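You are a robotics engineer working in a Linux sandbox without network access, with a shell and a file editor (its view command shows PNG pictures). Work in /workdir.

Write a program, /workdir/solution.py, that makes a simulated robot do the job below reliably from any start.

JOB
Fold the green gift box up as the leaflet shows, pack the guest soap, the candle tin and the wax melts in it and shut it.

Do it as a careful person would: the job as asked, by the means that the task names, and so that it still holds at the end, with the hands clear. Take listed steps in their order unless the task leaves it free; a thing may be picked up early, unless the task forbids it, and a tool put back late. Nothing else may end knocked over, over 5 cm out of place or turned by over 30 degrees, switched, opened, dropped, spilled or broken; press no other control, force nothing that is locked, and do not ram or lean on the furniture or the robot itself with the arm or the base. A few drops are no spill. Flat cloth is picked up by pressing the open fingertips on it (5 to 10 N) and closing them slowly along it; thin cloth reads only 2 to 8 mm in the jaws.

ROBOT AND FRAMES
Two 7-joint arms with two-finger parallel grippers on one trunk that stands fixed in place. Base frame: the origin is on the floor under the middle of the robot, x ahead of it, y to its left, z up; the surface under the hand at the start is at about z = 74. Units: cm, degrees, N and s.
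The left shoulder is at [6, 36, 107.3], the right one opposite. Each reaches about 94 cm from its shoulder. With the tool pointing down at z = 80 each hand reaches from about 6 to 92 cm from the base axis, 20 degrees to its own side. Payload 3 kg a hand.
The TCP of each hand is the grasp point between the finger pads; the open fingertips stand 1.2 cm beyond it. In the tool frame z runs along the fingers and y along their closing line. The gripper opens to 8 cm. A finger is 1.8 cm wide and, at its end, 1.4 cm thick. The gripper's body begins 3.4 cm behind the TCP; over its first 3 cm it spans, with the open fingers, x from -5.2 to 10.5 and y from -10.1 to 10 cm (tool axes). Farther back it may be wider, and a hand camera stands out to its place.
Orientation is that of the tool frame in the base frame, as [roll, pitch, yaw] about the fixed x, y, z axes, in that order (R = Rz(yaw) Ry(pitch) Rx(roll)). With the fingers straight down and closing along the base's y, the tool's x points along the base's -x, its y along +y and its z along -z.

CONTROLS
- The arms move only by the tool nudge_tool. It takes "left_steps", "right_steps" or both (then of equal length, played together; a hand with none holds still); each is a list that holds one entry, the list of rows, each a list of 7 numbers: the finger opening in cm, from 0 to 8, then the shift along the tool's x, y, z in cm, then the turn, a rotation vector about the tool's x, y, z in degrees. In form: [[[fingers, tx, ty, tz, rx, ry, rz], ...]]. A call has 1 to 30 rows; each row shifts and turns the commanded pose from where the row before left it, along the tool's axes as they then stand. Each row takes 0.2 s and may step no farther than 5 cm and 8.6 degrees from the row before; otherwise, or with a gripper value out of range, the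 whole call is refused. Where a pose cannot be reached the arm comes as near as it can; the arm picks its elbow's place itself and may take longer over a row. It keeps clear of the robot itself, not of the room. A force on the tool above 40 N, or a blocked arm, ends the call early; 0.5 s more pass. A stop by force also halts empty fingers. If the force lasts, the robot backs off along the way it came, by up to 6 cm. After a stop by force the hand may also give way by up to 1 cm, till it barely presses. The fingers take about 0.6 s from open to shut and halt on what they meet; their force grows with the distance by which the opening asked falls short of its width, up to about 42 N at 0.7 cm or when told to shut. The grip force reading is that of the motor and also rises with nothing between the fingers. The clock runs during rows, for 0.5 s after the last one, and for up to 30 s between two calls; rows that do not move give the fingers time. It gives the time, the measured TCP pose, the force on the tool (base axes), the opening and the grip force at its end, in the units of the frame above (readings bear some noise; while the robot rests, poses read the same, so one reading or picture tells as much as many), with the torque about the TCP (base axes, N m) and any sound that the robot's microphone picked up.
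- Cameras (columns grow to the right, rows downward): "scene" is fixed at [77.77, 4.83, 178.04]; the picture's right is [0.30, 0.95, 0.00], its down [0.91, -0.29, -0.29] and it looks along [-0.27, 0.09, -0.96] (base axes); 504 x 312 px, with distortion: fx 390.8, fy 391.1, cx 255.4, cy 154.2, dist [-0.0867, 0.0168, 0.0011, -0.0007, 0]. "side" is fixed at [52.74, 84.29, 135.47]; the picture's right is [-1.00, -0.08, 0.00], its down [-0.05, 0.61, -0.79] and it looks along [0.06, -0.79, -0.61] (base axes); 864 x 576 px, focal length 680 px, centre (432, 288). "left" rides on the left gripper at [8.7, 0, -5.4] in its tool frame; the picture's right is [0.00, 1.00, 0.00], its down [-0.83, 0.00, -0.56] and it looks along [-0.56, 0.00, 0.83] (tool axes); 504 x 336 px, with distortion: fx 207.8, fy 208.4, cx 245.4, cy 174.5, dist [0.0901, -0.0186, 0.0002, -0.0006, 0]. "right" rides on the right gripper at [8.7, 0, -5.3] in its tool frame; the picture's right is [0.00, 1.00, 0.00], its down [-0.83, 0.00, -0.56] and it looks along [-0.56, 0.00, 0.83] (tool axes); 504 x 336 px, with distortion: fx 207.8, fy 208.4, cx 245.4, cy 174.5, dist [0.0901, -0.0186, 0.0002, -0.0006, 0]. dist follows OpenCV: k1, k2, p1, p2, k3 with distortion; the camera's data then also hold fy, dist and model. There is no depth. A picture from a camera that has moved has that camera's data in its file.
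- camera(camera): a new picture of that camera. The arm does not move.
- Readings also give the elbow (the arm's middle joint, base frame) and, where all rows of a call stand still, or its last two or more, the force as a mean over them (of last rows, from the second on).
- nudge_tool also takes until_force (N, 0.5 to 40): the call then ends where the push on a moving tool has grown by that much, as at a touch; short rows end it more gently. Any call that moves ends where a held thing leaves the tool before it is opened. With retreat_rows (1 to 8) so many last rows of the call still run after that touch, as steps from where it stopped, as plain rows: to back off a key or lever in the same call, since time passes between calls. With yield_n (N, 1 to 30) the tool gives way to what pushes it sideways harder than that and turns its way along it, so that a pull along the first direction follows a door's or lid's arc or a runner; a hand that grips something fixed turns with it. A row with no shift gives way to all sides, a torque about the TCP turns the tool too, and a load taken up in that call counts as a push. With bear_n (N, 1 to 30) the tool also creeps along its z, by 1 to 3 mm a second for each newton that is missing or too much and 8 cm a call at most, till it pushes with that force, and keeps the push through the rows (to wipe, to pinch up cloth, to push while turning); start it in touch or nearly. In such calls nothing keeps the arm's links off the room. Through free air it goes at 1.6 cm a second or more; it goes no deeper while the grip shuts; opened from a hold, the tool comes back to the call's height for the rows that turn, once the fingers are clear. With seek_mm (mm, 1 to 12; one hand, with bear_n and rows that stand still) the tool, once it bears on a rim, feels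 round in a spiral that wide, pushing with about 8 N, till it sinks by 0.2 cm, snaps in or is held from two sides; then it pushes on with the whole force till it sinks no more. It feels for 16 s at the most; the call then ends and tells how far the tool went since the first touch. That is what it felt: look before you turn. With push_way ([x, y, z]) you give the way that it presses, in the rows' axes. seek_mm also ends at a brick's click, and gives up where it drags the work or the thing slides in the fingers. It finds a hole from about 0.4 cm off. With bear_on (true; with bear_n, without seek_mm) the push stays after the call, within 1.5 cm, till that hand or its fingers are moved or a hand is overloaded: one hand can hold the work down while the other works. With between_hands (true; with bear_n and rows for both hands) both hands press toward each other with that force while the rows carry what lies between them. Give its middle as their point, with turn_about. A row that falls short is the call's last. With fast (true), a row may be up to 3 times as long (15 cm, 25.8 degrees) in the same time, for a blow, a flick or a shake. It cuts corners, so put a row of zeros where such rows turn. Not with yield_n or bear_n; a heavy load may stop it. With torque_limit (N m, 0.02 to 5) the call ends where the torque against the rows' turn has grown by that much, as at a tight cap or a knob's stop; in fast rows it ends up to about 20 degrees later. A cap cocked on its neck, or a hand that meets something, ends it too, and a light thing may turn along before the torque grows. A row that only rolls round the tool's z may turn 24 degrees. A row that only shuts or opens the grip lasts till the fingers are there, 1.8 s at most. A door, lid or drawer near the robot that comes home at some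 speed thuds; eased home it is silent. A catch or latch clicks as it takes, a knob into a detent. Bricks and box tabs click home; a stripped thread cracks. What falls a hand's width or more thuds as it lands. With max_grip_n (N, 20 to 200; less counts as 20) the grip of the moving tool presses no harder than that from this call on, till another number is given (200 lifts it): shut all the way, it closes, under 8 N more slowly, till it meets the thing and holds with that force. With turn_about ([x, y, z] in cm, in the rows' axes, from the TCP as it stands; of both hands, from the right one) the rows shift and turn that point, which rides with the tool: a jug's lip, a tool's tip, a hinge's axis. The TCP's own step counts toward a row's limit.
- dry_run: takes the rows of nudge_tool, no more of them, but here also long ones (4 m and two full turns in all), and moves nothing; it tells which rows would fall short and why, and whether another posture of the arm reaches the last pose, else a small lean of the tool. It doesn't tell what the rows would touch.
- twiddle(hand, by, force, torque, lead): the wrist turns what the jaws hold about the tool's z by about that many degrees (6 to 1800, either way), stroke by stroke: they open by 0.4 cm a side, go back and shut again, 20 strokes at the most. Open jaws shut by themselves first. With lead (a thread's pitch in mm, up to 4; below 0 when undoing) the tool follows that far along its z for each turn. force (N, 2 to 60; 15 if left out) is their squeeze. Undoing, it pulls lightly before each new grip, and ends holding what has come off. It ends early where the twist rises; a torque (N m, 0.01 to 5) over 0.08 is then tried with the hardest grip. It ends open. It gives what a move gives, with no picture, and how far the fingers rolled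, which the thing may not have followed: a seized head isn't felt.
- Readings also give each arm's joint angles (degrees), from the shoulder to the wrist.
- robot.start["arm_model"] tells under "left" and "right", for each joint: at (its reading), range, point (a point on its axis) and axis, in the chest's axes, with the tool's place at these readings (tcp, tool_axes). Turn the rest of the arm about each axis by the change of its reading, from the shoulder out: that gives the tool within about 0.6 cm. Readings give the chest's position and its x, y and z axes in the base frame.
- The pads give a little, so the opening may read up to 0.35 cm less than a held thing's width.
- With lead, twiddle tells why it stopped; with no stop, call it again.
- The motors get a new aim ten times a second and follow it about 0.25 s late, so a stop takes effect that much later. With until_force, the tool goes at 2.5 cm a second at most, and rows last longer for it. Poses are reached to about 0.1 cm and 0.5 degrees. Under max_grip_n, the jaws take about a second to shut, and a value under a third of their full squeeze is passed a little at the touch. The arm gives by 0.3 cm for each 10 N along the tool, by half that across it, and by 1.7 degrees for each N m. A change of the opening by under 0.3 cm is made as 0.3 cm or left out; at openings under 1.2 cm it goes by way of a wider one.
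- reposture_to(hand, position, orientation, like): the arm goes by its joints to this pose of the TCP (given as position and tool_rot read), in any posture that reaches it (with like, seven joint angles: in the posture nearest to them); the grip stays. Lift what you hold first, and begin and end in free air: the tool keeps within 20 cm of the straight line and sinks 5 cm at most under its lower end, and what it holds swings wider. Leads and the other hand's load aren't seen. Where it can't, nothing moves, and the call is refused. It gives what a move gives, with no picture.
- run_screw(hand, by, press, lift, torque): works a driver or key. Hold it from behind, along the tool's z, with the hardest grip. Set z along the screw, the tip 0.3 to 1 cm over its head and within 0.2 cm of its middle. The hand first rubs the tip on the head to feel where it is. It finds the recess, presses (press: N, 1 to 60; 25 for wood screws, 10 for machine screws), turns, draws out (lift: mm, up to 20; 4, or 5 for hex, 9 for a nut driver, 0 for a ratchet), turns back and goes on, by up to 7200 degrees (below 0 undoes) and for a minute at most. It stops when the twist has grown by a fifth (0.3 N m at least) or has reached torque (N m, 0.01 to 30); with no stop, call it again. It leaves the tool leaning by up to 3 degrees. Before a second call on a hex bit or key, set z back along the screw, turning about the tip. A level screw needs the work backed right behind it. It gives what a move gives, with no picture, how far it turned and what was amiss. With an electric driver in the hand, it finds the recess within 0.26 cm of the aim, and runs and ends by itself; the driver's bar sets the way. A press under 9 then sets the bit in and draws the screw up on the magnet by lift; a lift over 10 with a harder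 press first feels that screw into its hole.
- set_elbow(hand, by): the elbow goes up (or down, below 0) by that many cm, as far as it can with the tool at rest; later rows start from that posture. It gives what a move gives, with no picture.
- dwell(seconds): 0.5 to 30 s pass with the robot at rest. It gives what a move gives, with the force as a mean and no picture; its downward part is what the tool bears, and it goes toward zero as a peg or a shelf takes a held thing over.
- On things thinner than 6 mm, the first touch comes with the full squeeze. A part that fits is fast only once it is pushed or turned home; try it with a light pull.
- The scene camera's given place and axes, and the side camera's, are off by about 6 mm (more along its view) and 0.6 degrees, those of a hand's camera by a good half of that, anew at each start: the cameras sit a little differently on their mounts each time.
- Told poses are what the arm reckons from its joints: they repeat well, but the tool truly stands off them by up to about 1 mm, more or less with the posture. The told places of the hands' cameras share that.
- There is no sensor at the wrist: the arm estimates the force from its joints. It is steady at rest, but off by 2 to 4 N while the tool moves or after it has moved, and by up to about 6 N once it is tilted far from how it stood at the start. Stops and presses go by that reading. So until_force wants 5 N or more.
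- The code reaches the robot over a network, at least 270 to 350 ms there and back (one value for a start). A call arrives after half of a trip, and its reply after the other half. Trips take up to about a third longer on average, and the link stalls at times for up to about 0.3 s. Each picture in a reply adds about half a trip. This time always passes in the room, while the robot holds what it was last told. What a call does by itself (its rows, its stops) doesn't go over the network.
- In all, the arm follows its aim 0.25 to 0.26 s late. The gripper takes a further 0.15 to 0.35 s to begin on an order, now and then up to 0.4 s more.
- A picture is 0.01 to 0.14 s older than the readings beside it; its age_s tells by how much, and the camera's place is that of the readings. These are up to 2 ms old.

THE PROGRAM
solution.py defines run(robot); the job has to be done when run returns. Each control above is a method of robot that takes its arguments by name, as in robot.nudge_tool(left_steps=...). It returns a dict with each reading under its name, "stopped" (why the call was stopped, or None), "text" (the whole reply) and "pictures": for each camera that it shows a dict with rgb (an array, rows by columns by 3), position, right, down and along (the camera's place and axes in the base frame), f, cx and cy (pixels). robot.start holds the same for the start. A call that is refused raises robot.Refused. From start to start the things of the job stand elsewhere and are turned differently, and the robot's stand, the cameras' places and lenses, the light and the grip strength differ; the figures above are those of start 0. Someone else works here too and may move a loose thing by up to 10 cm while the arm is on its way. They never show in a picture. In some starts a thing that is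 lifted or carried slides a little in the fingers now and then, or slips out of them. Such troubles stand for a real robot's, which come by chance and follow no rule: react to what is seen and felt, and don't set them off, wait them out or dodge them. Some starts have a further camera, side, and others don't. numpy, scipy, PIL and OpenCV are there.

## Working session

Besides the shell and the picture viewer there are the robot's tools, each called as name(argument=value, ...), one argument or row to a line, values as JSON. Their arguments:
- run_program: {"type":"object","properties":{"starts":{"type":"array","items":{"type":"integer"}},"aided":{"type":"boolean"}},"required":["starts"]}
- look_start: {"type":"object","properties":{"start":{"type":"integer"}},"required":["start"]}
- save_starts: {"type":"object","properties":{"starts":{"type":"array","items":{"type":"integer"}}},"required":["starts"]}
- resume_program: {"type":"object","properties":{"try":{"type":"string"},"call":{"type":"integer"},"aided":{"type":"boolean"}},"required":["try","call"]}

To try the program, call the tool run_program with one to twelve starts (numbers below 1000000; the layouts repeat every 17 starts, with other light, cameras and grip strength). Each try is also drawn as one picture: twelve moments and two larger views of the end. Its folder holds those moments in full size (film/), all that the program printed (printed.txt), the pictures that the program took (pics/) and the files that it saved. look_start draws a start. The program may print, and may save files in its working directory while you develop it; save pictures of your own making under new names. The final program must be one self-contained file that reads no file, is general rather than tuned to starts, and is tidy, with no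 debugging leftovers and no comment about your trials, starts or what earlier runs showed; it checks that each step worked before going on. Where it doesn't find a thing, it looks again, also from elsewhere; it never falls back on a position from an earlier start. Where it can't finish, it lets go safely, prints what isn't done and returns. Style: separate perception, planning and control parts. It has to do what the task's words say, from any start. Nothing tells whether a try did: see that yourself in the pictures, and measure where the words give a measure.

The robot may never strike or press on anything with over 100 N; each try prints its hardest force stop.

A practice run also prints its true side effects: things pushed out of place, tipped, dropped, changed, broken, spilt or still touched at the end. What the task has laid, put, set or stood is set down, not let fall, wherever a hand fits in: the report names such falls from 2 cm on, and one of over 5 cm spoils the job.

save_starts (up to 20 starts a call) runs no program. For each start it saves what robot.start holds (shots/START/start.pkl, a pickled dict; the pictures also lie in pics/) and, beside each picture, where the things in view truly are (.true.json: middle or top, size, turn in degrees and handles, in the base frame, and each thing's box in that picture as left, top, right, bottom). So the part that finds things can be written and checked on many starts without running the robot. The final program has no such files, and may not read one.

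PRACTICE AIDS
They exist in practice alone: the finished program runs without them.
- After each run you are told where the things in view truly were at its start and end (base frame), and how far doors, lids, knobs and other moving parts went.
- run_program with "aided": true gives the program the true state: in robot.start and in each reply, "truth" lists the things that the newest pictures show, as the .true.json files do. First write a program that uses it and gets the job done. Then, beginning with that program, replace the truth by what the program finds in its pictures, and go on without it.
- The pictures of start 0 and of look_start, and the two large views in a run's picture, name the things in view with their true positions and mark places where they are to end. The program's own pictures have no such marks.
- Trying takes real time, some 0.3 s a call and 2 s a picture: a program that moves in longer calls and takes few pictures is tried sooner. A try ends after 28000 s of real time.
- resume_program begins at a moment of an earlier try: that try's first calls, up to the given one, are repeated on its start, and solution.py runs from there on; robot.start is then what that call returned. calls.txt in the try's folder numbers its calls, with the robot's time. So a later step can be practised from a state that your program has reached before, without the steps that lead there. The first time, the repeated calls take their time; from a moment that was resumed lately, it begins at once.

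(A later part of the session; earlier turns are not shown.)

```bash
cd /workdir && cut -c1-170 runs/136_start407/log.txt | sed 's/l\[[^]]*\] F\[[^]]*\] g[0-9.]* //; s/ BW=.*//' | grep -v '^ITEMS [^c]*$\|^SEEN' | head -24; cp rework_solution.py solution.py; grep -h '^MOVED' runs/1[12]*/log.txt | sort | uniq | head -30
```

```text
== pack the box 0 #0 t=829
ITEMS w[ 61.8 -40.3] 160 e0.4/-1 g[2.6  2.99] 88 e0.0/0 c*[ 97.62 -26.87] 0 e0.5/0 #7
drawn r[ 33.04 -32.33   7.99] F[ 0. -6.  1.] g0.0
== pack the box 1 #20 t=876
ITEMS w*[ 61.8  -40.32] 160 e0.4/-1 g*[2.58 2.64] 87 e0.2/-1 c*[ 96.7  -30.72] 0 e0.6/0 #25
drawn r[ 32.17 -35.96   8.07] F[ 1. -4.  1.] g0.0
== pack the box 2 #38 t=922
ITEMS w*[ 61.78 -40.26] 160 e0.3/-1 g*[2.58 2.64] 89 e0.2/1 c*[ 95.96 -33.31] 0 e0.8/0 #43
drawn r[ 31.47 -38.79   8.33] F[ 0. -2. -0.] g0.0
== pack the box 3 #56 t=969
ITEMS w*[ 61.74 -40.32] 160 e0.3/-1 g*[2.53 2.49] 90 e0.2/2 c*[ 94.9  -35.71] 0 e0.7/0 #61
drawn r[ 25.41 -36.42   8.05] F[ 1. -3. -0.] g8.0
== pack the box 4 #74 t=1022
ITEMS w*[ 61.79 -40.29] 160 e0.3/-1 g*[2.53 2.49] 88 e0.2/-0 c*[ 86.89 -36.09] 0 e0.6/0 #79
ITEMS w[ 61.79 -40.29] 160 e0.3/-1 g[2.53 2.49] 88 e0.2/-0 c*[ 86.53 -35.98] 0 e0.2/0 #82
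ITEMS w[ 61.79 -40.29] 160 e0.3/-1 g[2.53 2.49] 88 e0.2/-0 c*[ 86.53 -35.98] 0 e0.2/0 #84
ITEMS w[ 61.79 -40.29] 160 e0.3/-1 g[2.53 2.49] 88 e0.2/-0 c*[ 86.53 -35.98] 0 e0.2/0 #86
gripped r[ 24.88 -36.74   0.77] F[-0. -2.  0.] g5.1
carried r[ 11.08 -37.19   4.17] F[ 0. -4. -0.] g5.1
down r[ 11.17 -37.23   0.79] F[ 2. -4.  2.] g5.1
ITEMS w*[ 61.89 -40.45] 162 e0.5/1 g*[2.52 2.69] 88 e0.1/-0 c*[ 72.99 -36.45] 0 e0.6/0 #103
== pack the box 5 #103 t=1074
ITEMS w*[ 61.84 -40.07] 160 e0.2/-1 g[2.52 2.69] 88 e0.1/-0 c*[ 72.89 -35.95] 0 e0.3/0 #107
ITEMS w*[ 61.74 -40.07] 158 e0.2/-3 g[2.52 2.69] 88 e0.1/-0 c*[ 72.89 -35.95] 0 e0.3/0 #109
MOVED green gift box [  0.8  -1.6 -15.6] #121
MOVED green gift box [ -0.7 -11.5  -0.1] #14
MOVED green gift box [ 0.  -0.2 -2. ] #274
MOVED green gift box [ 0.  -0.2 -2. ] #282
MOVED green gift box [ 0.  -0.2 -2.1] #277
MOVED green gift box [ 0.  -0.2 -2.1] #278
MOVED green gift box [ 0.  -0.2 -2.1] #306
MOVED green gift box [ 0.  -0.2 -2.1] #311
MOVED green gift box [ 0.  -0.2 -2.1] #332
MOVED green gift box [ 0.  -0.2 -2.1] #72
MOVED green gift box [ 0.  -0.2 -2.2] #261
MOVED green gift box [ 0.  -0.3 -2. ] #284
MOVED green gift box [ 0.  -0.3 -2.1] #266
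MOVED green gift box [ 0.  -0.3 -2.1] #267
MOVED green gift box [ 0.  -0.3 -2.1] #282
MOVED green gift box [ 0.  -0.3 -2.1] #285
MOVED green gift box [ 0.  -0.3 -2.1] #287
MOVED green gift box [ 0.  -0.3 -2.1] #302
MOVED green gift box [ 0.  -0.3 -2.1] #306
MOVED green gift box [ 0.  -0.3 -2.1] #314
MOVED green gift box [ 0.  -0.3 -2.1] #338
MOVED green gift box [ 0.  -0.3 -2.1] #360
MOVED green gift box [ 0.  -0.3 -2.1] #40
MOVED green gift box [ 0.  -0.3 -2.2] #271
MOVED green gift box [ 0.  -0.3 -2.2] #278
MOVED green gift box [ 0.  -0.3 -2.2] #284
MOVED green gift box [ 0.  -0.3 -2.2] #304
MOVED green gift box [ 0.  -0.3 -2.2] #306
MOVED green gift box [ 0.  -0.3 -2.2] #311
MOVED green gift box [ 0.  -0.3 -2.2] #312
```

```bash
cd /workdir && ls && cat final.sh && cat build.sh && wc -l src/*.py && md5sum solution.py rework_solution.py
```

```text
__pycache__
al.sh
baseline_solution.py
brief.sh
build.sh
dev
ev.sh
final.sh
fr.sh
geo0.py
grid.py
last.sh
lock.sh
ortho.py
pics
q.sh
rework_solution.py
runs
shots
show.sh
solution.py
src
src_bak1
src_bak2
src_bak3
src_bak4
src_bak5
start0
sum.sh
tabs.sh
v
# sh final.sh: the final program, without the development lines
cd /workdir
cat src/0_head.py src/1_perception.py src/3_planning.py src/4_arms.py src/5_skills.py src/6_job.py | grep -v '#D$' | sed 's/ as why:$/:/' > solution.py
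python3 -m py_compile solution.py && python3 dev/lint.py solution.py
# sh build.sh [run:call ...] [extra.py]: dev build, optionally with the states saved at those calls (chosen by the clock)
cd /workdir
cat src/0_head.py src/1_perception.py src/3_planning.py src/4_arms.py src/5_skills.py src/6_job.py src/dev_log.py > solution.py
python3 - "$@" >> solution.py <<'P'
import sys,glob,pickle,re
S={}; extra=''
for a in sys.argv[1:]:
    if a.endswith('.py'): extra+=open(a).read(); continue
    r,n=a.split(':'); d=glob.glob('runs/%s'%r)[0]
    s=pickle.load(open(d+'/state%s.pkl'%n,'rb'))
    s['mounts']={h:m.tolist() for h,m in s['mounts'].items()}; s['cal']=any(s['mounts']['left']); s['edge']=float(s['edge']); s['grips']={h:float(g) for h,g in s['grips'].items()}
    S[int(re.search(r'#%s t=(\d+)'%n,open(d+'/log.txt').read()).group(1))]=s
print('STATES=%r'%S); print(extra)
P
python3 -m py_compile solution.py
   224 src/0_head.py
   321 src/1_perception.py
   244 src/3_planning.py
   229 src/4_arms.py
   615 src/5_skills.py
   335 src/6_job.py
    83 src/dev_log.py
    59 src/dev_run.py
     9 src/t1.py
  2119 total
243d36c7a37385e884f1af0585983f2e  solution.py
243d36c7a37385e884f1af0585983f2e  rework_solution.py
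```

```bash
cd /workdir && cat src/6_job.py
```

```text
# ---------------------------------------------------------------------------------------------
# The job: looking
# ---------------------------------------------------------------------------------------------

def looking(tilt):
    """Fingers tilted toward the robot, so that the camera looks more nearly straight down."""
    return tool_axes([-sin(tilt), 0, -cos(tilt)], -U)


class Eyes:
    """Brings the cameras to where they see well and keeps the scene up to date."""

    def __init__(self, arms, scene):
        self.arms, self.scene = arms, scene
        self.mounts, self.calibrated = {hand: np.zeros(6) for hand in HANDS}, False

    def take(self, *cameras):
        return [Picture(camera, self.arms.picture(camera), self.mounts.get(camera, np.zeros(6))) for camera in cameras]

    def survey(self, first_pictures):
        """Find the blank, the table's edge and the leaflet's stand."""
        scene, cameras = self.scene, ('scene', *HANDS)
        pictures = [Picture(camera, first_pictures[camera]) for camera in cameras]
        for view in [None, (45, 20), (60, 34), (40, 34)]:
            if view:
                self.arms.stand({hand: [Frame(view[0], side * view[1], 0).pose((0, 0, 36), lengthwise(), OPEN)]
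                                 for hand, side in HANDS.items()})
                pictures = self.take(*cameras)
            box = fit_box(find_box(Box(60, 5, 0), pictures, 28, range(-180, 180, 6), 2), pictures, (2, 1, 0.6))
            if np.mean(agreement(box, pictures, 1)) > 0.3:
                scene.box = box
                scene.table_edge = scene.table_edge or find_table_edge(pictures, box)
                scene.leaflet = scene.leaflet or find_leaflet(pictures, box)
                if scene.table_edge and scene.leaflet:
                    return
        raise Unfinished('the box, the leaflet or the edge of the table cannot be seen')

    def calibrate(self):
        """Measure how the hands' cameras sit, from two views of the flat blank by each."""
        pictures = self.look()
        frame = self.facing(self.scene.box)
        self.arms.move({hand: [frame.pose((2 * side, 11 + 19 * side, 20), crosswise(hand), OPEN)]
                        for hand, side in HANDS.items()})
        pictures, mounts = pictures + self.take(*HANDS), dict(self.mounts)
        box = fit_box(self.scene.box, pictures, (2, 1, 0.5, 0.3), mounts)
        log('calibrated %.2f' % np.mean(agreement(box, pictures)), mounts)  #D
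        if np.mean(agreement(box, pictures)) < 0.8:
            raise Setback('the two views of the blank disagree')
        self.mounts, self.calibrated, self.scene.box = mounts, True, box

    @staticmethod
    def facing(box):
        """The box's frame, as far as the hands can turn with it."""
        return Frame(*box.origin[:2], np.clip(wrapped(box.yaw), -30, 30))

    def look(self, expected=None):
        """Stand back and see how the box and the items round it lie, given how the box should be."""
        scene = self.scene
        guesses = [expected, scene.box] if expected else [scene.box]
        hinges = [hinge for hinge in PANELS if hinge in guesses[0].angles
                  and (hinge == 'back wall' or guesses[0][hinge] != scene.box[hinge])]
        u, z, axes = (5, 23, looking(20)) if guesses[0].angles else (-2, 20, looking(10))
        left = (u, 22, 29) if guesses[0]['lid'] > 60 else (u, 37, 27) if guesses[0]['back wall'] > 10 else (u, 22, z)
        for shift in [(0, 0), (4, 2), (-4, -2)]:
            frame = self.facing(guesses[0]).offset(*shift)
            stand_back(self.arms, frame, {'left': frame.pose(left, axes, OPEN),
                                          'right': frame.pose((u, -12, z), axes, OPEN)})
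            pictures = self.take(*HANDS)
            box = follow_box(guesses, pictures, hinges)
            seen(box, pictures)  #D
            if np.mean(agreement(box, pictures, 0.4 if self.calibrated else 1)) > 0.65:
                scene.move_box(box)
                self.note_items(pictures[1], [name for name in ITEMS if box['lid'] < 20 or not scene.inside(name)])
                return pictures
            found = find_box(box, pictures + self.take('scene'), 24, range(-60, 61, 6), 2)
            guesses = [guess.at(*found.origin[:2], found.yaw) for guess in guesses]
            hinges = [hinge for hinge in PANELS if shows(hinge, guesses[0].angles.get(hinge, 0))]
        raise Unfinished('the box cannot be made out')

    def note_items(self, picture, names):
        """Take note of where a picture shows these items; forget one that it should show and doesn't."""
        items = self.scene.items
        sightings = find_items(picture, self.scene.table_edge, self.scene.box, items)
        for name in names:
            if name in sightings:
                items[name] = sightings[name]
            elif name in items and in_view(picture, name, items[name]):
                del items[name]
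        seen_items(self.scene, sightings)  #D

    def glance(self, *names):
        """Look with the right hand, from where it is, at these items and at those outside the box."""
        self.note_items(*self.take('right'), [name for name in ITEMS if name in names or not self.scene.inside(name)])

    def search_items(self):
        """Look over the right hand's side of the table until every item has been seen."""
        scene, near = self.scene, self.scene.table_edge + 17
        for x, y, tilt in [(near, -22, 10), (66, -26, 0), (79, -24, 0), (near, -36, 10), (58, -12, 0)]:
            if len(scene.items) < len(ITEMS):
                cross_over(self.arms, Frame(x, y, 0).pose((0, 0, 0), looking(tilt), OPEN))
                self.glance()


# ---------------------------------------------------------------------------------------------
# The job: its steps
# ---------------------------------------------------------------------------------------------

# rests: the angles that the hinges spring back to; leeway: how far from the work place the box may lie
Fold = namedtuple('Fold', 'what rests slack action leeway', defaults=[4.5])


def pair(panel, angle):
    return dict.fromkeys(both(panel), angle)


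BEFORE_LOCKING = [
    Fold('break the creases of the wings', pair('wing', 18), 1,
         lambda arms, box, again: scoop(arms, over_wings(arms, box), 24 + 2 * again)),
    Fold('break the creases of the sides', pair('side', 18), 1,
         lambda arms, box, again: scoop(arms, over_sides(arms, box), 24 + 2 * again)),
    Fold('stand the sides up', pair('side', 78), 10,
         lambda arms, box, again: fold_sides(arms, box, 148 + 2 * again, 68)),
    Fold('turn the back ears in', pair('back ear', 88), 16,
         lambda arms, box, again: fold_ears(arms, box, 'left', 'back ear', 72)),
    Fold('turn the front ears in', pair('front ear', 88), 16,
         lambda arms, box, again: fold_ears(arms, box, 'right', 'front ear', 72)),
    Fold('break the creases of the flap and the inner wall', {'flap': 19, 'inner wall': 9}, 1,
         lambda arms, box, again: scoop(arms, ends(arms, box), 24 + 2 * again)),
    Fold('crease the front wall', {'front wall': 39}, 19,
         lambda arms, box, again: raise_front(arms, box))]

AFTER_LOCKING = [
    Fold('turn the back ears out of the way of the back wall', pair('back ear', 88), 3.5,
         lambda arms, box, again: fold_ears(arms, box, 'left', 'back ear', 88)),
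    Fold('raise the back wall', {'back wall': 28}, 12,
         lambda arms, box, again: raise_back(arms, box)),
    Fold('fold the wings in', pair('wing', 90), 6,
         lambda arms, box, again: fold_wings(arms, box, 164 + 2 * again, 84), 2.5),
    Fold('fold the flap in', {'flap': 60}, 1,
         lambda arms, box, again: fold_flap(arms, box))]


class Job:
    """Does the steps in turn, and repeats each until the cameras show that it has worked."""

    def __init__(self, robot):
        self.robot, self.arms, self.scene = robot, Arms(robot), Scene()
        self.eyes = Eyes(self.arms, self.scene)
        self.shoulder = self.arms.linkage['right'].points[0]
        self.lid_felt_home = False

    def do(self):
        self.prepare()
        self.fold()
        self.pack()
        self.shut()

    def not_done(self):
        scene = self.scene
        steps = [('fold the box', scene.box and scene.box.locked and scene.box['flap'] >= 60),
                 *(('pack the ' + name, scene.packed(name)) for name in ITEMS),
                 ('shut the box', self.is_shut())]
        return [step for step, done in steps if not done]

    def attempt(self, action):
        """Tells whether an action ran to its end; if it didn't, the hands have let go."""
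        try:
            action()
            return True
        except (Setback, self.robot.Refused) as setback:
            print('Setback: %s' % setback)
            log('SETBACK ' + str(setback)[:100])  #D
            let_go(self.arms)
            return False

    def repeat(self, what, done, action, expected=lambda: None, tries=3, passable=None):
        """Act and look, until the step is done; expected gives the box as the action should leave it."""
        for again in range(tries):
            if done():
                return
            stage(self, what, again)  #D
            self.attempt(lambda: action(again))
            if not self.attempt(lambda: self.eyes.look(expected())):
                self.eyes.look(expected())
        if not (passable or done)():
            raise Unfinished('could not ' + what)

    def prepare(self):
        eyes = self.eyes
        eyes.survey(self.robot.start['pictures'])
        self.repeat('measure how the cameras sit', lambda: eyes.calibrated, lambda _: eyes.calibrate())

    def bring_within_reach(self):
        """Slide the blank to where both hands can work on it."""
        scene, place = self.scene, work_place(self.scene)

        def slide(_):
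            self.clear(lambda: lane(scene.box, place))
            (shift_box if scene.box.locked else drag)(self.arms, scene.box, place)

        self.repeat('bring the blank within reach', lambda: lies_at(scene.box, place), slide,
                    lambda: scene.box.at(*place.origin[:2], place.yaw), tries=5, passable=lambda: workable(scene, 4.5))

    def make(self, fold):
        """Make a fold. A hinge that the cameras cannot judge counts as folded once the hands have felt it."""
        scene, rests = self.scene, fold.rests
        shown = {hinge: angle for hinge, angle in rests.items() if shows(hinge, angle)}

        def action(again):
            if not (scene.box.angles and workable(scene, fold.leeway)):
                self.bring_within_reach()
            self.clear(lambda: lane(scene.box, scene.box))
            fold.action(self.arms, scene.box, again)
            scene.box = scene.box.folded({hinge: angle for hinge, angle in rests.items() if hinge not in shown})

        self.repeat(fold.what, lambda: all(scene.box[hinge] >= rests[hinge] - fold.slack for hinge in rests), action,
                    lambda: scene.box.folded(shown) if shown else None)

    def fold(self):
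        arms, scene = self.arms, self.scene
        for fold in BEFORE_LOCKING:
            self.make(fold)
        self.repeat('lock the front wall', lambda: scene.box.locked, lambda _: lock_front(arms, scene.box),
                    lambda: scene.box.with_tabs_in() if arms.clicks >= TABS else
                    scene.box.folded({'front wall': 88, 'inner wall': 88, **pair('side', 88)}), tries=5)
        for fold in AFTER_LOCKING:
            self.make(fold)

    def pack(self):
        self.repeat('pack the box', lambda: all(map(self.scene.packed, ITEMS)), lambda _: self.pack_next(), tries=12)

    def shut(self):
        scene = self.scene

        def action(_):
            self.lid_felt_home = False
            self.lid_felt_home = (press_again if self.lid_within(20) else shut_lid)(self.arms, scene.box)

        self.repeat('shut the lid', self.is_shut, action,
                    lambda: scene.box.folded({'back wall': 88, 'lid': 92, 'flap': 88}), tries=4)

    def lid_within(self, angle):
        return self.scene.box['back wall'] + self.scene.box['lid'] > 180 - angle

    def is_shut(self):
        """The last few degrees are felt, for they hardly change the box's outline."""
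        return self.lid_felt_home and self.lid_within(12)

    def clear(self, ground):
        """Move aside the items that lie on some ground, which is given as a function."""
        scene = self.scene

        def park_all(_):
            self.eyes.search_items()
            for name in sorted(in_the_way(scene, ground()), key=self.room, reverse=True):
                if name in scene.items:
                    self.park(name, ground())

        self.repeat('find the items and clear them out of the way',
                    lambda: len(scene.items) == len(ITEMS) and not in_the_way(scene, ground()), park_all, tries=5)

    def room(self, name):
        return plan_grasp(self.scene, name, self.shoulder)[1]

    def park(self, name, keep_clear):
        self.move_item(name, lambda grasp: plan_parking(self.scene, grasp, keep_clear))

    def pack_next(self):
        """Put the next item in the box, or first move it or its neighbour to where it can be taken."""
        scene = self.scene
        self.eyes.search_items()
        name = min((name for name in ITEMS if not scene.packed(name)), key=lambda name: name not in scene.items)
        if name not in scene.items:
            raise Setback('the %s is nowhere to be seen' % name)
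        frame, keep_clear = scene.items[name], [Block(scene.box, 12, 16, 9)]
        beside = [other for other, at in scene.items.items()
                  if other != name and at.distance(frame) < 10 and not scene.inside(other)]
        if how_far(frame, self.shoulder) > LIFTING_REACH:
            del scene.items[name]
            reach_out(self.arms, plan_draw(name, frame, self.shoulder))
        elif lean_to_reach(frame, self.shoulder):
            self.park(name, keep_clear)
        elif beside and self.room(name) < 0.4:
            self.park(max(beside + [name], key=self.room), keep_clear)
        else:
            self.move_item(name, lambda grasp: plan_packing(scene, grasp))

    def move_item(self, name, plan_target):
        arms, scene = self.arms, self.scene
        grasp = self.close_in(name)
        target = plan_target(grasp)
        if target is None:
            raise Setback('there is no room for the %s' % name)
        route = plan_route(scene, grasp, target)
        floor, new_floor = (scene.box.floor_under(hold.spot) for hold in (grasp, target))
        pick(arms, grasp, floor)
        del scene.items[name]
        try:
            carry(arms, name, route)
            put(arms, target, new_floor)
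        except Setback:
            if holds(arms, name):
                aim = arms.aim['right']
                carry(arms, name, [shifted(aim, (route[-1].p[2] - aim.p[2]) * UP), *route[::-1]])
                put(arms, grasp, floor)
            raise
        scene.items[name] = target.spot

    def close_in(self, name):
        """Come down over an item, looking at it on the way; returns the grasp for it."""
        scene = self.scene
        grasp, _ = plan_grasp(scene, name, self.shoulder)
        for last, z in zip((0, 16, 8, 8, 8), (16, 8, 8, 8, 8)):
            hover(self.arms, grasp, z)
            self.eyes.glance(name)
            if name not in scene.items:
                raise Setback('the %s is no longer there' % name)
            before, (grasp, _) = grasp, plan_grasp(scene, name, self.shoulder, grasp.spot.yaw)
            if z == last and grasp.spot.distance(before.spot) < 1 and abs(grasp.spot.yaw - before.spot.yaw) < 16:
                hover(self.arms, grasp, z)
                return grasp
        raise Setback('the %s does not keep still' % name)


def run(robot):
    job = Job(robot)
    try:
        job.do()
        print('The box is folded, packed and shut.')
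    except (Unfinished, Setback, robot.Refused) as trouble:
        print('Stopped: %s. Not done: %s.' % (trouble, ', '.join(job.not_done())))
        log('STOPPED %s' % trouble)  #D
        let_go(job.arms)
```

```bash
cd /workdir && for f in 0_head 1_perception 3_planning 4_arms 5_skills 6_job; do diff src_bak5/$f.py src/$f.py; done
```

```text
11a12,14
> # From the shoulder: how far along the table an item can be lifted, and how far the fingertips get.
> LIFTING_REACH, FULL_STRETCH = 86.0, 95.4
> 
139a143,146
> def how_far(frame, shoulder):
>     return np.linalg.norm((frame.origin - shoulder)[:2])
> 
> 
142c149,169
<     return np.interp(np.linalg.norm((frame.origin - shoulder)[:2]), [76, 82, 86, 90], [0, 14, 25, 38])
---
>     return np.interp(how_far(frame, shoulder), [76, 82, LIFTING_REACH], [0, 14, 25])
> 
> 
> def plan_draw(name, frame, shoulder):
>     """Poses of the outstretched arm that slide a far item nearer: between the jaws if they reach its middle,
>     or else by a stroke on its top, slanting so that it doesn't tip."""
>     x, y, drop = frame.origin - shoulder
> 
>     def limit(z):
>         return math.sqrt(FULL_STRETCH ** 2 - (drop + z) ** 2)
> 
>     def pose(z, grip, nearer=0.0, aside=0.0):
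>         ray = Frame(*shoulder[:2], math.degrees(math.atan2(y, x)) - aside)
>         out = min(how_far(frame, shoulder), limit(z)) - nearer
>         return ray.pose((out, 0, z), tool_axes([sin(46), 0, -cos(46)], U), grip)
> 
>     if how_far(frame, shoulder) < limit(1.3):
>         return [pose(8, OPEN, 6), pose(5, OPEN), pose(1.3, OPEN), *[pose(1.3, 0.0)] * 7,
>                 pose(1.3, 0.0, 8), *[pose(1.3, OPEN, 8)] * 4, pose(8, OPEN, 8)]
>     top = ITEMS[name].height + 0.25
>     return [pose(8, 0.0, 8), pose(5, 0.0), *[pose(top, 0.0)] * 4, pose(top, 0.0, 1.8, 3), pose(8, 0.0, 3, 3)]
528a529,536
> def reach_out(arms, poses):
>     """Go through poses at full stretch, for which the arm has to lie in one plane."""
>     cross_over(arms, poses[0])
>     arms.swing('right', poses[0], twist=0)
>     arms.move({'right': poses}, step=0.35, max_grip_n=20)
>     log('drawn')  #D
> 
> 
100c100
<         for x, y, tilt in [(near, -22, 10), (66, -26, 0), (near, -36, 10), (58, -12, 0)]:
---
>         for x, y, tilt in [(near, -22, 10), (66, -26, 0), (79, -24, 0), (near, -36, 10), (58, -12, 0)]:
280c280,283
<         if lean_to_reach(frame, self.shoulder):
---
>         if how_far(frame, self.shoulder) > LIFTING_REACH:
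>             del scene.items[name]
>             reach_out(self.arms, plan_draw(name, frame, self.shoulder))
>         elif lean_to_reach(frame, self.shoulder):
```

```bash
cd /workdir && sed -i 's/lambda _: self.pack_next(), tries=12)/lambda _: self.pack_next(), tries=16)/' src/6_job.py && sh final.sh; awk 'length>120' solution.py | wc -l; grep -n "log(\|seen(\|stage(\|#D" solution.py; md5sum solution.py; wc -l solution.py; cat src/0_head.py src/3_planning.py
```

```text
undefined: []
unused: ['run']
long lines: [] lines 1917
0
242:        r, g, b = cv2.split(np.log(rgb + 8))
6bd0e28be03a85766a122fcc7f254f12  solution.py
1917 solution.py
"""Fold the green gift box, pack the soap, the tin and the wax melts in it and shut it.

Lengths are in cm, angles in degrees, forces in N. The box's frame has its origin on the table under
the middle of the floor panel, u across the blank (away from the robot), v toward the lid, z up.
"""
import math
import re
from collections import namedtuple
from contextlib import suppress
from functools import partial

import cv2
import numpy as np
from scipy import ndimage
from scipy.optimize import least_squares
from scipy.spatial.transform import Rotation

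# ---------------------------------------------------------------------------------------------
# Geometry
# ---------------------------------------------------------------------------------------------

U, V, UP = np.eye(3)
DOWN = -UP
HANDS = {'left': 1, 'right': -1}  # the side of the box, along v, on which each hand works
TIP = 1.2                         # fingertips beyond the TCP
HALF_FINGER = 0.9                 # half a finger's width
FINGER = 1.35                     # a fingertip's thickness
OPEN = 8.0
WRIST_RANGE = (-65, 195)          # of the right hand; the left one's is its mirror image
TABLE = 74.0

Pose = namedtuple('Pose', 'p R grip')


def sin(deg):
    return math.sin(math.radians(deg))


def cos(deg):
    return math.cos(math.radians(deg))


def wrapped(angle, period=360):
    return (angle + period / 2) % period - period / 2


def unit(v):
    v = np.asarray(v, float)
    return v / np.linalg.norm(v, axis=-1, keepdims=True)


def turn(axis, deg):
    return cv2.Rodrigues(unit(axis) * math.radians(deg))[0]


def tool_axes(z, x):
    """Orientation with the fingers along z and the camera toward x."""
    z = unit(z)
    x = unit(np.asarray(x, float) - z * np.dot(x, z))
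    return np.stack([x, np.cross(z, x), z], axis=1)


def lengthwise(lean=0.0):
    """Jaws closing along v, camera toward the robot, fingers leaning toward +v."""
    return tool_axes([0, sin(lean), -cos(lean)], -U)


def crosswise(hand, lean=0.0):
    """Jaws closing along u, wrist and camera leaning out to the hand's own side."""
    side = HANDS[hand]
    return tool_axes([0, -side * sin(lean), -cos(lean)], side * V)


def wrist_angle(hand, R):
    """How far the hand is turned about the vertical, within the range of its wrist."""
    middle = -HANDS[hand] * np.mean(WRIST_RANGE)
    return middle + wrapped(math.degrees(math.atan2(-R[1, 0], -R[0, 0])) - middle)


def shifted(pose, by):
    return pose._replace(p=pose.p + by)


class Frame:
    """A level frame on the table."""

    def __init__(self, x, y, yaw):
        self.origin = np.array([x, y, TABLE], float)
        self.yaw = float(yaw)
        self.R = turn(UP, yaw)

    def point(self, local):
        return self.origin + np.asarray(local, float) @ self.R.T

    def way(self, local):
        return np.asarray(local, float) @ self.R.T

    def local(self, point):
        return (np.asarray(point, float) - self.origin) @ self.R

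    def offset(self, u, v, yaw=0.0):
        return Frame(*self.point((u, v, 0))[:2], self.yaw + yaw)

    def distance(self, other):
        return np.linalg.norm(other.origin - self.origin)

    def pose(self, at, axes, grip, tool_point=(0, 0, TIP)):
        """The pose that puts a point of the tool at a point of this frame."""
        R = self.R @ axes
        return Pose(self.point(at) - R @ np.asarray(tool_point, float), R, grip)


# ---------------------------------------------------------------------------------------------
# The things of the job
# ---------------------------------------------------------------------------------------------

CARD = 0.3
SIDE_HINGE, END_HINGE, WALL = 8.15, 8.65, 5.0
EAR_HINGE = 8.33
LID, FLAP = 16.31, 4.14
FLAP_HINGE = END_HINGE + WALL + LID
WING_HINGE, WING, WING_MIDDLE = 7.71, 4.19, 23.3

Panel = namedtuple('Panel', 'parent hinge outward corners')


def blank_panels():
    """The convex panels of the flat blank, parents first, each with the hinge that it turns on."""

    def strip(inner, half_inner, outer, half_outer):
        return [(-half_inner, inner), (half_inner, inner), (half_outer, outer), (-half_outer, outer)]

    panels = {
        'floor': (None, (0, 0), V, strip(-END_HINGE, SIDE_HINGE, END_HINGE, SIDE_HINGE)),
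        'front wall': ('floor', (0, -END_HINGE), -V, strip(-END_HINGE, SIDE_HINGE, -13.65, SIDE_HINGE)),
        'wall top': ('front wall', (0, -13.65), -V, strip(-13.65, 7.85, -14.31, 7.85)),
        'inner wall': ('wall top', (0, -14.31), -V, strip(-14.31, 7.85, -19.25, 7.6)),
        'back wall': ('floor', (0, END_HINGE), V, strip(END_HINGE, SIDE_HINGE, 13.65, SIDE_HINGE)),
        'lid': ('back wall', (0, 13.65), V, strip(13.65, WING_HINGE, FLAP_HINGE, WING_HINGE)),
        'flap': ('lid', (0, FLAP_HINGE), V, strip(FLAP_HINGE, 7.15, FLAP_HINGE + FLAP, 6.0))}
    for name, side in SIDES.items():
        def mirrored(*corners):
            return [(side * u, v) for u, v in corners]
        panels[name + ' side'] = ('floor', (side * SIDE_HINGE, 0), side * U, mirrored(
            (SIDE_HINGE, -EAR_HINGE), (13.15, -EAR_HINGE), (13.15, EAR_HINGE), (SIDE_HINGE, EAR_HINGE)))
        for ear, tip in ((' front ear', -14.25), (' back ear', 14.0)):
            end = np.sign(tip)
            panels[name + ear] = (name + ' side', (0, end * EAR_HINGE), end * V, mirrored(
                (8.45, end * EAR_HINGE), (13.0, end * EAR_HINGE), (13.0, tip - 2 * end), (12.0, tip), (8.45, tip)))
        panels[name + ' wing'] = ('lid', (side * WING_HINGE, 0), side * U, mirrored(
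            (WING_HINGE, 14.3), (9.3, 14.9), (10.8, 16.5), (11.9, 19.0), (11.9, 27.7), (WING_HINGE, 29.3)))
    return {name: Panel(parent, np.r_[hinge, 0.0], outward, np.c_[corners, np.zeros(len(corners))])
            for name, (parent, hinge, outward, corners) in panels.items()}


SIDES = {'far': 1, 'near': -1}
PANELS = blank_panels()


def both(panel):
    return [side + ' ' + panel for side in SIDES]


TABS = 2
LOCKED_BY_TABS = ['front wall', 'inner wall', *both('side'), *both('front ear')]


class Box(Frame):
    """Where the box lies, and the angle of each hinge that has been creased (0 flat, 90 square)."""

    def __init__(self, x, y, yaw, angles=(), locked=False):
        super().__init__(x, y, yaw)
        self.angles, self.locked = dict(angles), locked

    def __getitem__(self, hinge):
        hinge = 'inner wall' if hinge == 'wall top' else hinge  # the two creases of the roll-over move alike
        return 89.5 if self.locked and hinge in LOCKED_BY_TABS else self.angles.get(hinge, 0.0)

    def folded(self, angles):
        return Box(*self.origin[:2], self.yaw, {**self.angles, **angles}, self.locked)

    def at(self, x, y, yaw):
        return Box(x, y, yaw, self.angles, self.locked)

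    def with_tabs_in(self):
        free = {hinge: angle for hinge, angle in self.angles.items() if hinge not in LOCKED_BY_TABS}
        return Box(*self.origin[:2], self.yaw, free, True)

    def surrounds(self, frame):
        return self.locked and abs(self.local(frame.origin)).max() < SIDE_HINGE

    def floor_under(self, frame):
        return CARD * self.surrounds(frame)

    def placements(self):
        """For each panel, the turn and the shift from the flat blank into the base frame."""
        placed = {None: (self.R, self.origin + CARD / 2 * UP)}
        for name, panel in PANELS.items():
            R, t = placed[panel.parent]
            fold = turn(np.cross(panel.outward, UP), self[name])
            placed[name] = (R @ fold, t + R @ (panel.hinge - fold @ panel.hinge))
        return [placed[name] for name in PANELS]


GOAL = 6.8  # half the square within the box that the wings and the flap leave free

Kind = namedtuple('Kind', 'length width height round red contrast')  # contrast: of its rim, in warmth
ITEMS = {'guest soap': Kind(7.0, 4.6, 2.2, False, False, 0.05),
         'candle tin': Kind(5.2, 5.2, 2.2, True, False, 0.12),
         'wax melts': Kind(5.6, 3.8, 2.0, False, True, 0.3)}

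LEAFLET_WIDTH, LEAFLET_DEPTH, LEAFLET_HEIGHT, LEAFLET_LEAN = 42.0, 19.3, 26.5, 27.0

RING = np.array([(cos(angle), sin(angle), 0) for angle in np.arange(5.625, 360, 11.25)])


def rim_of(kind, margin=0.0):
    """Points round an item's foot, in its own frame."""
    ring = RING if kind.round else RING / abs(RING).max(axis=1, keepdims=True)
    return ring * [kind.length / 2 + margin, kind.width / 2 + margin, 0]


def rim_normals(kind):
    return RING if kind.round else np.sign(RING) * (abs(RING) == abs(RING).max(axis=1, keepdims=True))


# ---------------------------------------------------------------------------------------------
# Planning
# ---------------------------------------------------------------------------------------------

Block = namedtuple('Block', 'frame half_u half_v height')

# Heights of the fingertips above the table.
GRASP_HEIGHT, OVER_ITEMS, OVER_WALLS, OVER_ALL = 0.9, 4.2, 7.6, 29.0

# From the shoulder: how far along the table an item can be lifted, and how far the fingertips get.
LIFTING_REACH, FULL_STRETCH = 86.0, 95.4

DRIFT = (1.2, 0, 6)  # the shift and turn that squeezing two staggered pairs of panels gives the blank

# Each item's u, v and turn in the box, which is filled from the back.
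PACKING = {'guest soap': (2.3, 3.2, 90), 'candle tin': (-3.7, 2.5, 0), 'wax melts': (0, -3.8, 90)}


class Scene:
    """What is known of the table and the things on it."""

    def __init__(self):
        self.table_edge = self.leaflet = self.box = None
        self.items = {}

    def inside(self, name):
        return name in self.items and self.box.surrounds(self.items[name])

    def packed(self, name):
        """Whether an item lies in the box and clear of where the wings and the flap will go."""
        return self.inside(name) and abs(self.box.local(self.items[name].point(rim_of(ITEMS[name])))).max() < GOAL + 0.7

    def move_box(self, box):
        for name in filter(self.inside, ITEMS):
            u, v, _ = self.box.local(self.items[name].origin)
            self.items[name] = box.offset(u, v, self.items[name].yaw - self.box.yaw)
        self.box = box

    def leaflet_stand(self):
        return Block(self.leaflet.offset(LEAFLET_DEPTH / 2, 0), LEAFLET_DEPTH / 2, LEAFLET_WIDTH / 2, LEAFLET_HEIGHT)

    def obstacles(self, but):
        """Everything that the right hand must miss when it handles an item."""
        box, wall, blocks = self.box, WALL + CARD, [self.leaflet_stand()]
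        for name, frame in self.items.items():
            if name != but:
                kind = ITEMS[name]
                turns, half = ((0, 30, 60), 0.4) if kind.round else ((0,), 0.5)
                blocks += [Block(frame.offset(0, 0, by), half * kind.length, half * kind.width, kind.height + CARD)
                           for by in turns]
        if box.angles:
            blocks += [Block(box.offset(side * SIDE_HINGE, 0), CARD / 2, END_HINGE, wall) for side in (-1, 1)]
            blocks += [Block(box.offset(0, side * EAR_HINGE), SIDE_HINGE, 0.45, wall) for side in (-1, 1)]
            blocks.append(Block(box.offset(0, 22), SIDE_HINGE, 7, 16))
            if not box.locked:
                blocks.append(Block(box.offset(0, -12), SIDE_HINGE, 4, 8))
        return blocks


def gap(points, blocks):
    """How near the points, taken along their last axis but one, come to any of the blocks."""
    gaps = []
    for frame, half_u, half_v, height in blocks:
        beyond = abs(frame.local(points)) - [half_u, half_v, height]
        gaps.append(np.linalg.norm(np.maximum(beyond, 0), axis=-1) + np.minimum(beyond.max(axis=-1), 0))
    return np.min(gaps, axis=(0, -1))


class Grasp(namedtuple('Grasp', 'name spot axes opening')):
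    """A hold on an item from above: the jaws close across the spot's u."""

    def at(self, point, yaw=None):
        return self._replace(spot=Frame(*point[:2], self.spot.yaw if yaw is None else yaw))

    def pose(self, z, grip=0.0):
        return self.spot.pose((0, 0, z), self.axes, grip)

    def item_points(self, z=GRASP_HEIGHT):
        return self.spot.point(rim_of(ITEMS[self.name]) + (z - GRASP_HEIGHT) * UP)

    def finger_points(self, z=GRASP_HEIGHT):
        pad = self.opening / 2
        return self._placed([(x, side * y, TIP) for side in (-1, 1) for x in (-HALF_FINGER, 0, HALF_FINGER)
                             for y in (pad, pad + FINGER + 0.1)], z)

    def body_points(self, z=GRASP_HEIGHT):
        """Points a little outside the gripper's body and its camera."""
        body = [(x, y, -5) for x in (-4, 4) for y in (-11.5, -6, 6, 11.5)]
        return self._placed(body + [(12, 0, -6), (-6.5, 0, -6)], z)

    def hand_points(self, z=GRASP_HEIGHT):
        return np.r_[self.finger_points(z), self.body_points(z)]

    def _placed(self, points, z):
        pose = self.pose(z)
        return pose.p + np.array(points) @ pose.R.T


def elbow_room(scene, frame):
    """How far the hands keep from the leaflet while they fold a blank that lies at a frame."""
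    hands = [(np.interp(v, [20, 26], [20.5, 18]), v, 0) for v in range(-20, 35, 2)]
    return gap(frame.point(hands), [scene.leaflet_stand()])


def work_place(scene):
    """Where the blank lies well on the table and leaves the hands room, also once folding has turned it.
    With its front folded up, it can lie further to the right, so that the right hand reaches the lid."""
    ys = (2.5, 6, 6, 1 if scene.box.locked else 6)
    for x in np.arange(max(scene.table_edge + 16, 49), scene.table_edge + 11, -0.5):
        place = Frame(x, np.interp(x, (44, 51, 55, 63), ys), -4)
        if min(elbow_room(scene, place), elbow_room(scene, place.offset(*DRIFT))) > 2:
            break
    return place


def lies_at(box, place, shift=2.0, twist=3.5):
    return place.distance(box) < shift and abs(wrapped(box.yaw - place.yaw)) < twist


def workable(scene, leeway):
    """Whether the hands can go on folding the blank where it lies."""
    box, place = scene.box, work_place(scene)
    return lies_at(box, place, leeway, 14) and elbow_room(scene, box) > min(0, elbow_room(scene, place) - 1.5)


def lane(box, place):
    """The ground that the blank sweeps on its way to the work place, and the fingers there."""
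    middle, half = (12.6, 21.6) if box.locked else (7.4, 26.8)
    blocks = [Block(place.offset(0, middle - 0.4), 16, half + 3.2, 9)]
    for part in np.linspace(0, 1, 8):
        x, y, _ = box.origin + part * (place.origin - box.origin)
        passing = Frame(x, y, box.yaw + part * wrapped(place.yaw - box.yaw))
        blocks.append(Block(passing.offset(0, middle), 13.2, half, 9))
    return blocks


def in_the_way(scene, blocks):
    return [name for name, frame in scene.items.items() if gap(frame.point(rim_of(ITEMS[name])), blocks) < 1.5]


def how_far(frame, shoulder):
    return np.linalg.norm((frame.origin - shoulder)[:2])


def lean_to_reach(frame, shoulder):
    """How far the fingers have to point outward to reach a place."""
    return np.interp(how_far(frame, shoulder), [76, 82, LIFTING_REACH], [0, 14, 25])


def plan_draw(name, frame, shoulder):
    """Poses of the outstretched arm that slide a far item nearer: between the jaws if they reach its middle,
    or else by a stroke on its top, slanting so that it doesn't tip."""
    x, y, drop = frame.origin - shoulder

    def limit(z):
        return math.sqrt(FULL_STRETCH ** 2 - (drop + z) ** 2)

    def pose(z, grip, nearer=0.0, aside=0.0):
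        ray = Frame(*shoulder[:2], math.degrees(math.atan2(y, x)) - aside)
        out = min(how_far(frame, shoulder), limit(z)) - nearer
        return ray.pose((out, 0, z), tool_axes([sin(46), 0, -cos(46)], U), grip)

    if how_far(frame, shoulder) < limit(1.3):
        return [pose(8, OPEN, 6), pose(5, OPEN), pose(1.3, OPEN), *[pose(1.3, 0.0)] * 7,
                pose(1.3, 0.0, 8), *[pose(1.3, OPEN, 8)] * 4, pose(8, OPEN, 8)]
    top = ITEMS[name].height + 0.25
    return [pose(8, 0.0, 8), pose(5, 0.0), *[pose(top, 0.0)] * 4, pose(top, 0.0, 1.8, 3), pose(8, 0.0, 3, 3)]


def plan_grasp(scene, name, shoulder, like=90):
    """The grasp with most room round the hand, near a wrist angle, and the room that it has."""
    kind, frame, blocks = ITEMS[name], scene.items[name], scene.obstacles(name)
    lean, outward = lean_to_reach(frame, shoulder), unit((frame.origin - shoulder) * [1, 1, 0])
    options = []
    for yaw in np.arange(-180, 360, 15) if kind.round else frame.yaw + np.arange(-360, 361, 180):
        spot = Frame(*frame.origin[:2], yaw)
        way = outward @ spot.R
        for spare in (1.4, 0.9, 0.5) if WRIST_RANGE[0] <= yaw <= WRIST_RANGE[1] else ():
            grasp = Grasp(name, spot, turn(np.cross(way, UP), lean) @ lengthwise(), kind.width + 2 * spare)
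            room, body = min(gap(grasp.hand_points(), blocks), spare), grasp.body_points()
            low = max(0, TABLE + 4 - body[:, 2].min()) + 4 * abs(way[1]) * sin(lean)
            wide = max(0, abs(body[:, 1]).max() - abs(shoulder[1]) - 12)
            options.append((room - 0.3 * low - 0.1 * wide - 0.002 * abs(yaw - like), room, grasp))
    _, room, grasp = max(options, key=lambda option: option[0])
    return grasp, room


def free_ground(scene, step):
    return level_grid(np.arange(scene.table_edge + 7, 73, step), np.arange(-38, -19, step), TABLE).reshape(-1, 1, 3)


def plan_parking(scene, grasp, keep_clear):
    """The same grasp over the nearest free spot on the right hand's side of the table."""
    spots, blocks = free_ground(scene, 1.0), scene.obstacles(grasp.name)
    shifts = spots - grasp.spot.origin
    item = grasp.item_points() + shifts
    room = np.minimum(gap(item, blocks) - 2, gap(grasp.hand_points() + shifts, blocks))
    passing = np.min([gap(item - part * shifts, blocks) for part in np.arange(0.1, 1, 0.1)], axis=0)
    merit = (8 * np.minimum(room, 2.5) + 30 * np.minimum(gap(item, keep_clear), 3.5) + 6 * np.minimum(passing, 0.5)
             - np.linalg.norm(shifts[:, 0], axis=1))
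    return grasp.at(spots[np.argmax(merit), 0])


def plan_packing(scene, grasp):
    """The grasp over the item's place in the box, or over the nearest with room; None without any."""
    box, blocks, (u, v, square) = scene.box, scene.obstacles(grasp.name), PACKING[grasp.name]
    spots = np.array([u, v, 0]) + level_grid(*[np.arange(-10, 10.1, 0.4)] * 2, CARD).reshape(-1, 1, 3)
    options = []
    for by in (0, 90):
        yaws = box.yaw + square + by + np.arange(-360, 361, 180)
        yaw = min(yaws[(yaws >= WRIST_RANGE[0]) & (yaws <= WRIST_RANGE[1])], key=lambda yaw: abs(yaw - grasp.spot.yaw))
        centred = grasp.at(box.origin, yaw)._replace(opening=ITEMS[grasp.name].width + 0.9)
        item = centred.item_points() + box.way(spots)
        room = np.min([gap(item, blocks), gap(centred.hand_points() + box.way(spots), blocks),
                       GOAL + 0.3 - abs(box.local(item)).max(axis=(1, 2))], axis=0)
        merit = np.minimum(room, 0.3) - 0.01 * np.linalg.norm(spots[:, 0, :2] - [u, v], axis=1) - by / 3000
        best = np.argmax(merit)
        options.append((merit[best], room[best], centred.at(box.point(spots[best, 0]))))
    _, room, target = max(options, key=lambda option: option[0])
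    return target if room > 0.1 else None


def plan_route(scene, grasp, target):
    """Poses that carry an item low, round the others, from one grasp to another and turn it where there is room."""
    box, blocks = scene.box, scene.obstacles(grasp.name)
    if box.surrounds(grasp.spot):
        return [grasp.pose(OVER_WALLS), target.pose(OVER_WALLS)]
    if box.surrounds(target.spot):
        entry = target.at(box.point((box.local(target.spot.origin)[0], -15, 0)))
        return plan_route(scene, grasp, entry) + [entry.pose(OVER_WALLS), target.pose(OVER_WALLS)]

    spots = np.r_[free_ground(scene, 3.0), [[grasp.spot.origin], [target.spot.origin]]]
    turning = [grasp.at(grasp.spot.origin, yaw) for yaw in np.linspace(grasp.spot.yaw, target.spot.yaw, 8)]
    stages = [(hold, 1) for hold in turning] + [(end, k / 12) for end in (grasp, target) for k in range(1, 12)]

    def room(points):
        return np.min([gap(points(hold) + part * (spots - hold.spot.origin), blocks) for hold, part in stages], axis=0)

    beside, below = room(lambda hold: hold.hand_points(OVER_ITEMS)), room(Grasp.item_points)
    length = sum(np.linalg.norm(spots[:, 0] - end.spot.origin, axis=1) for end in (grasp, target))
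    via = spots[np.argmax(80 * np.minimum(beside, 0.75) + 25 * np.minimum(below, 1) - length), 0]
    return [hold.pose(OVER_ITEMS) for hold in (grasp, grasp.at(via), target.at(via), target)]
```

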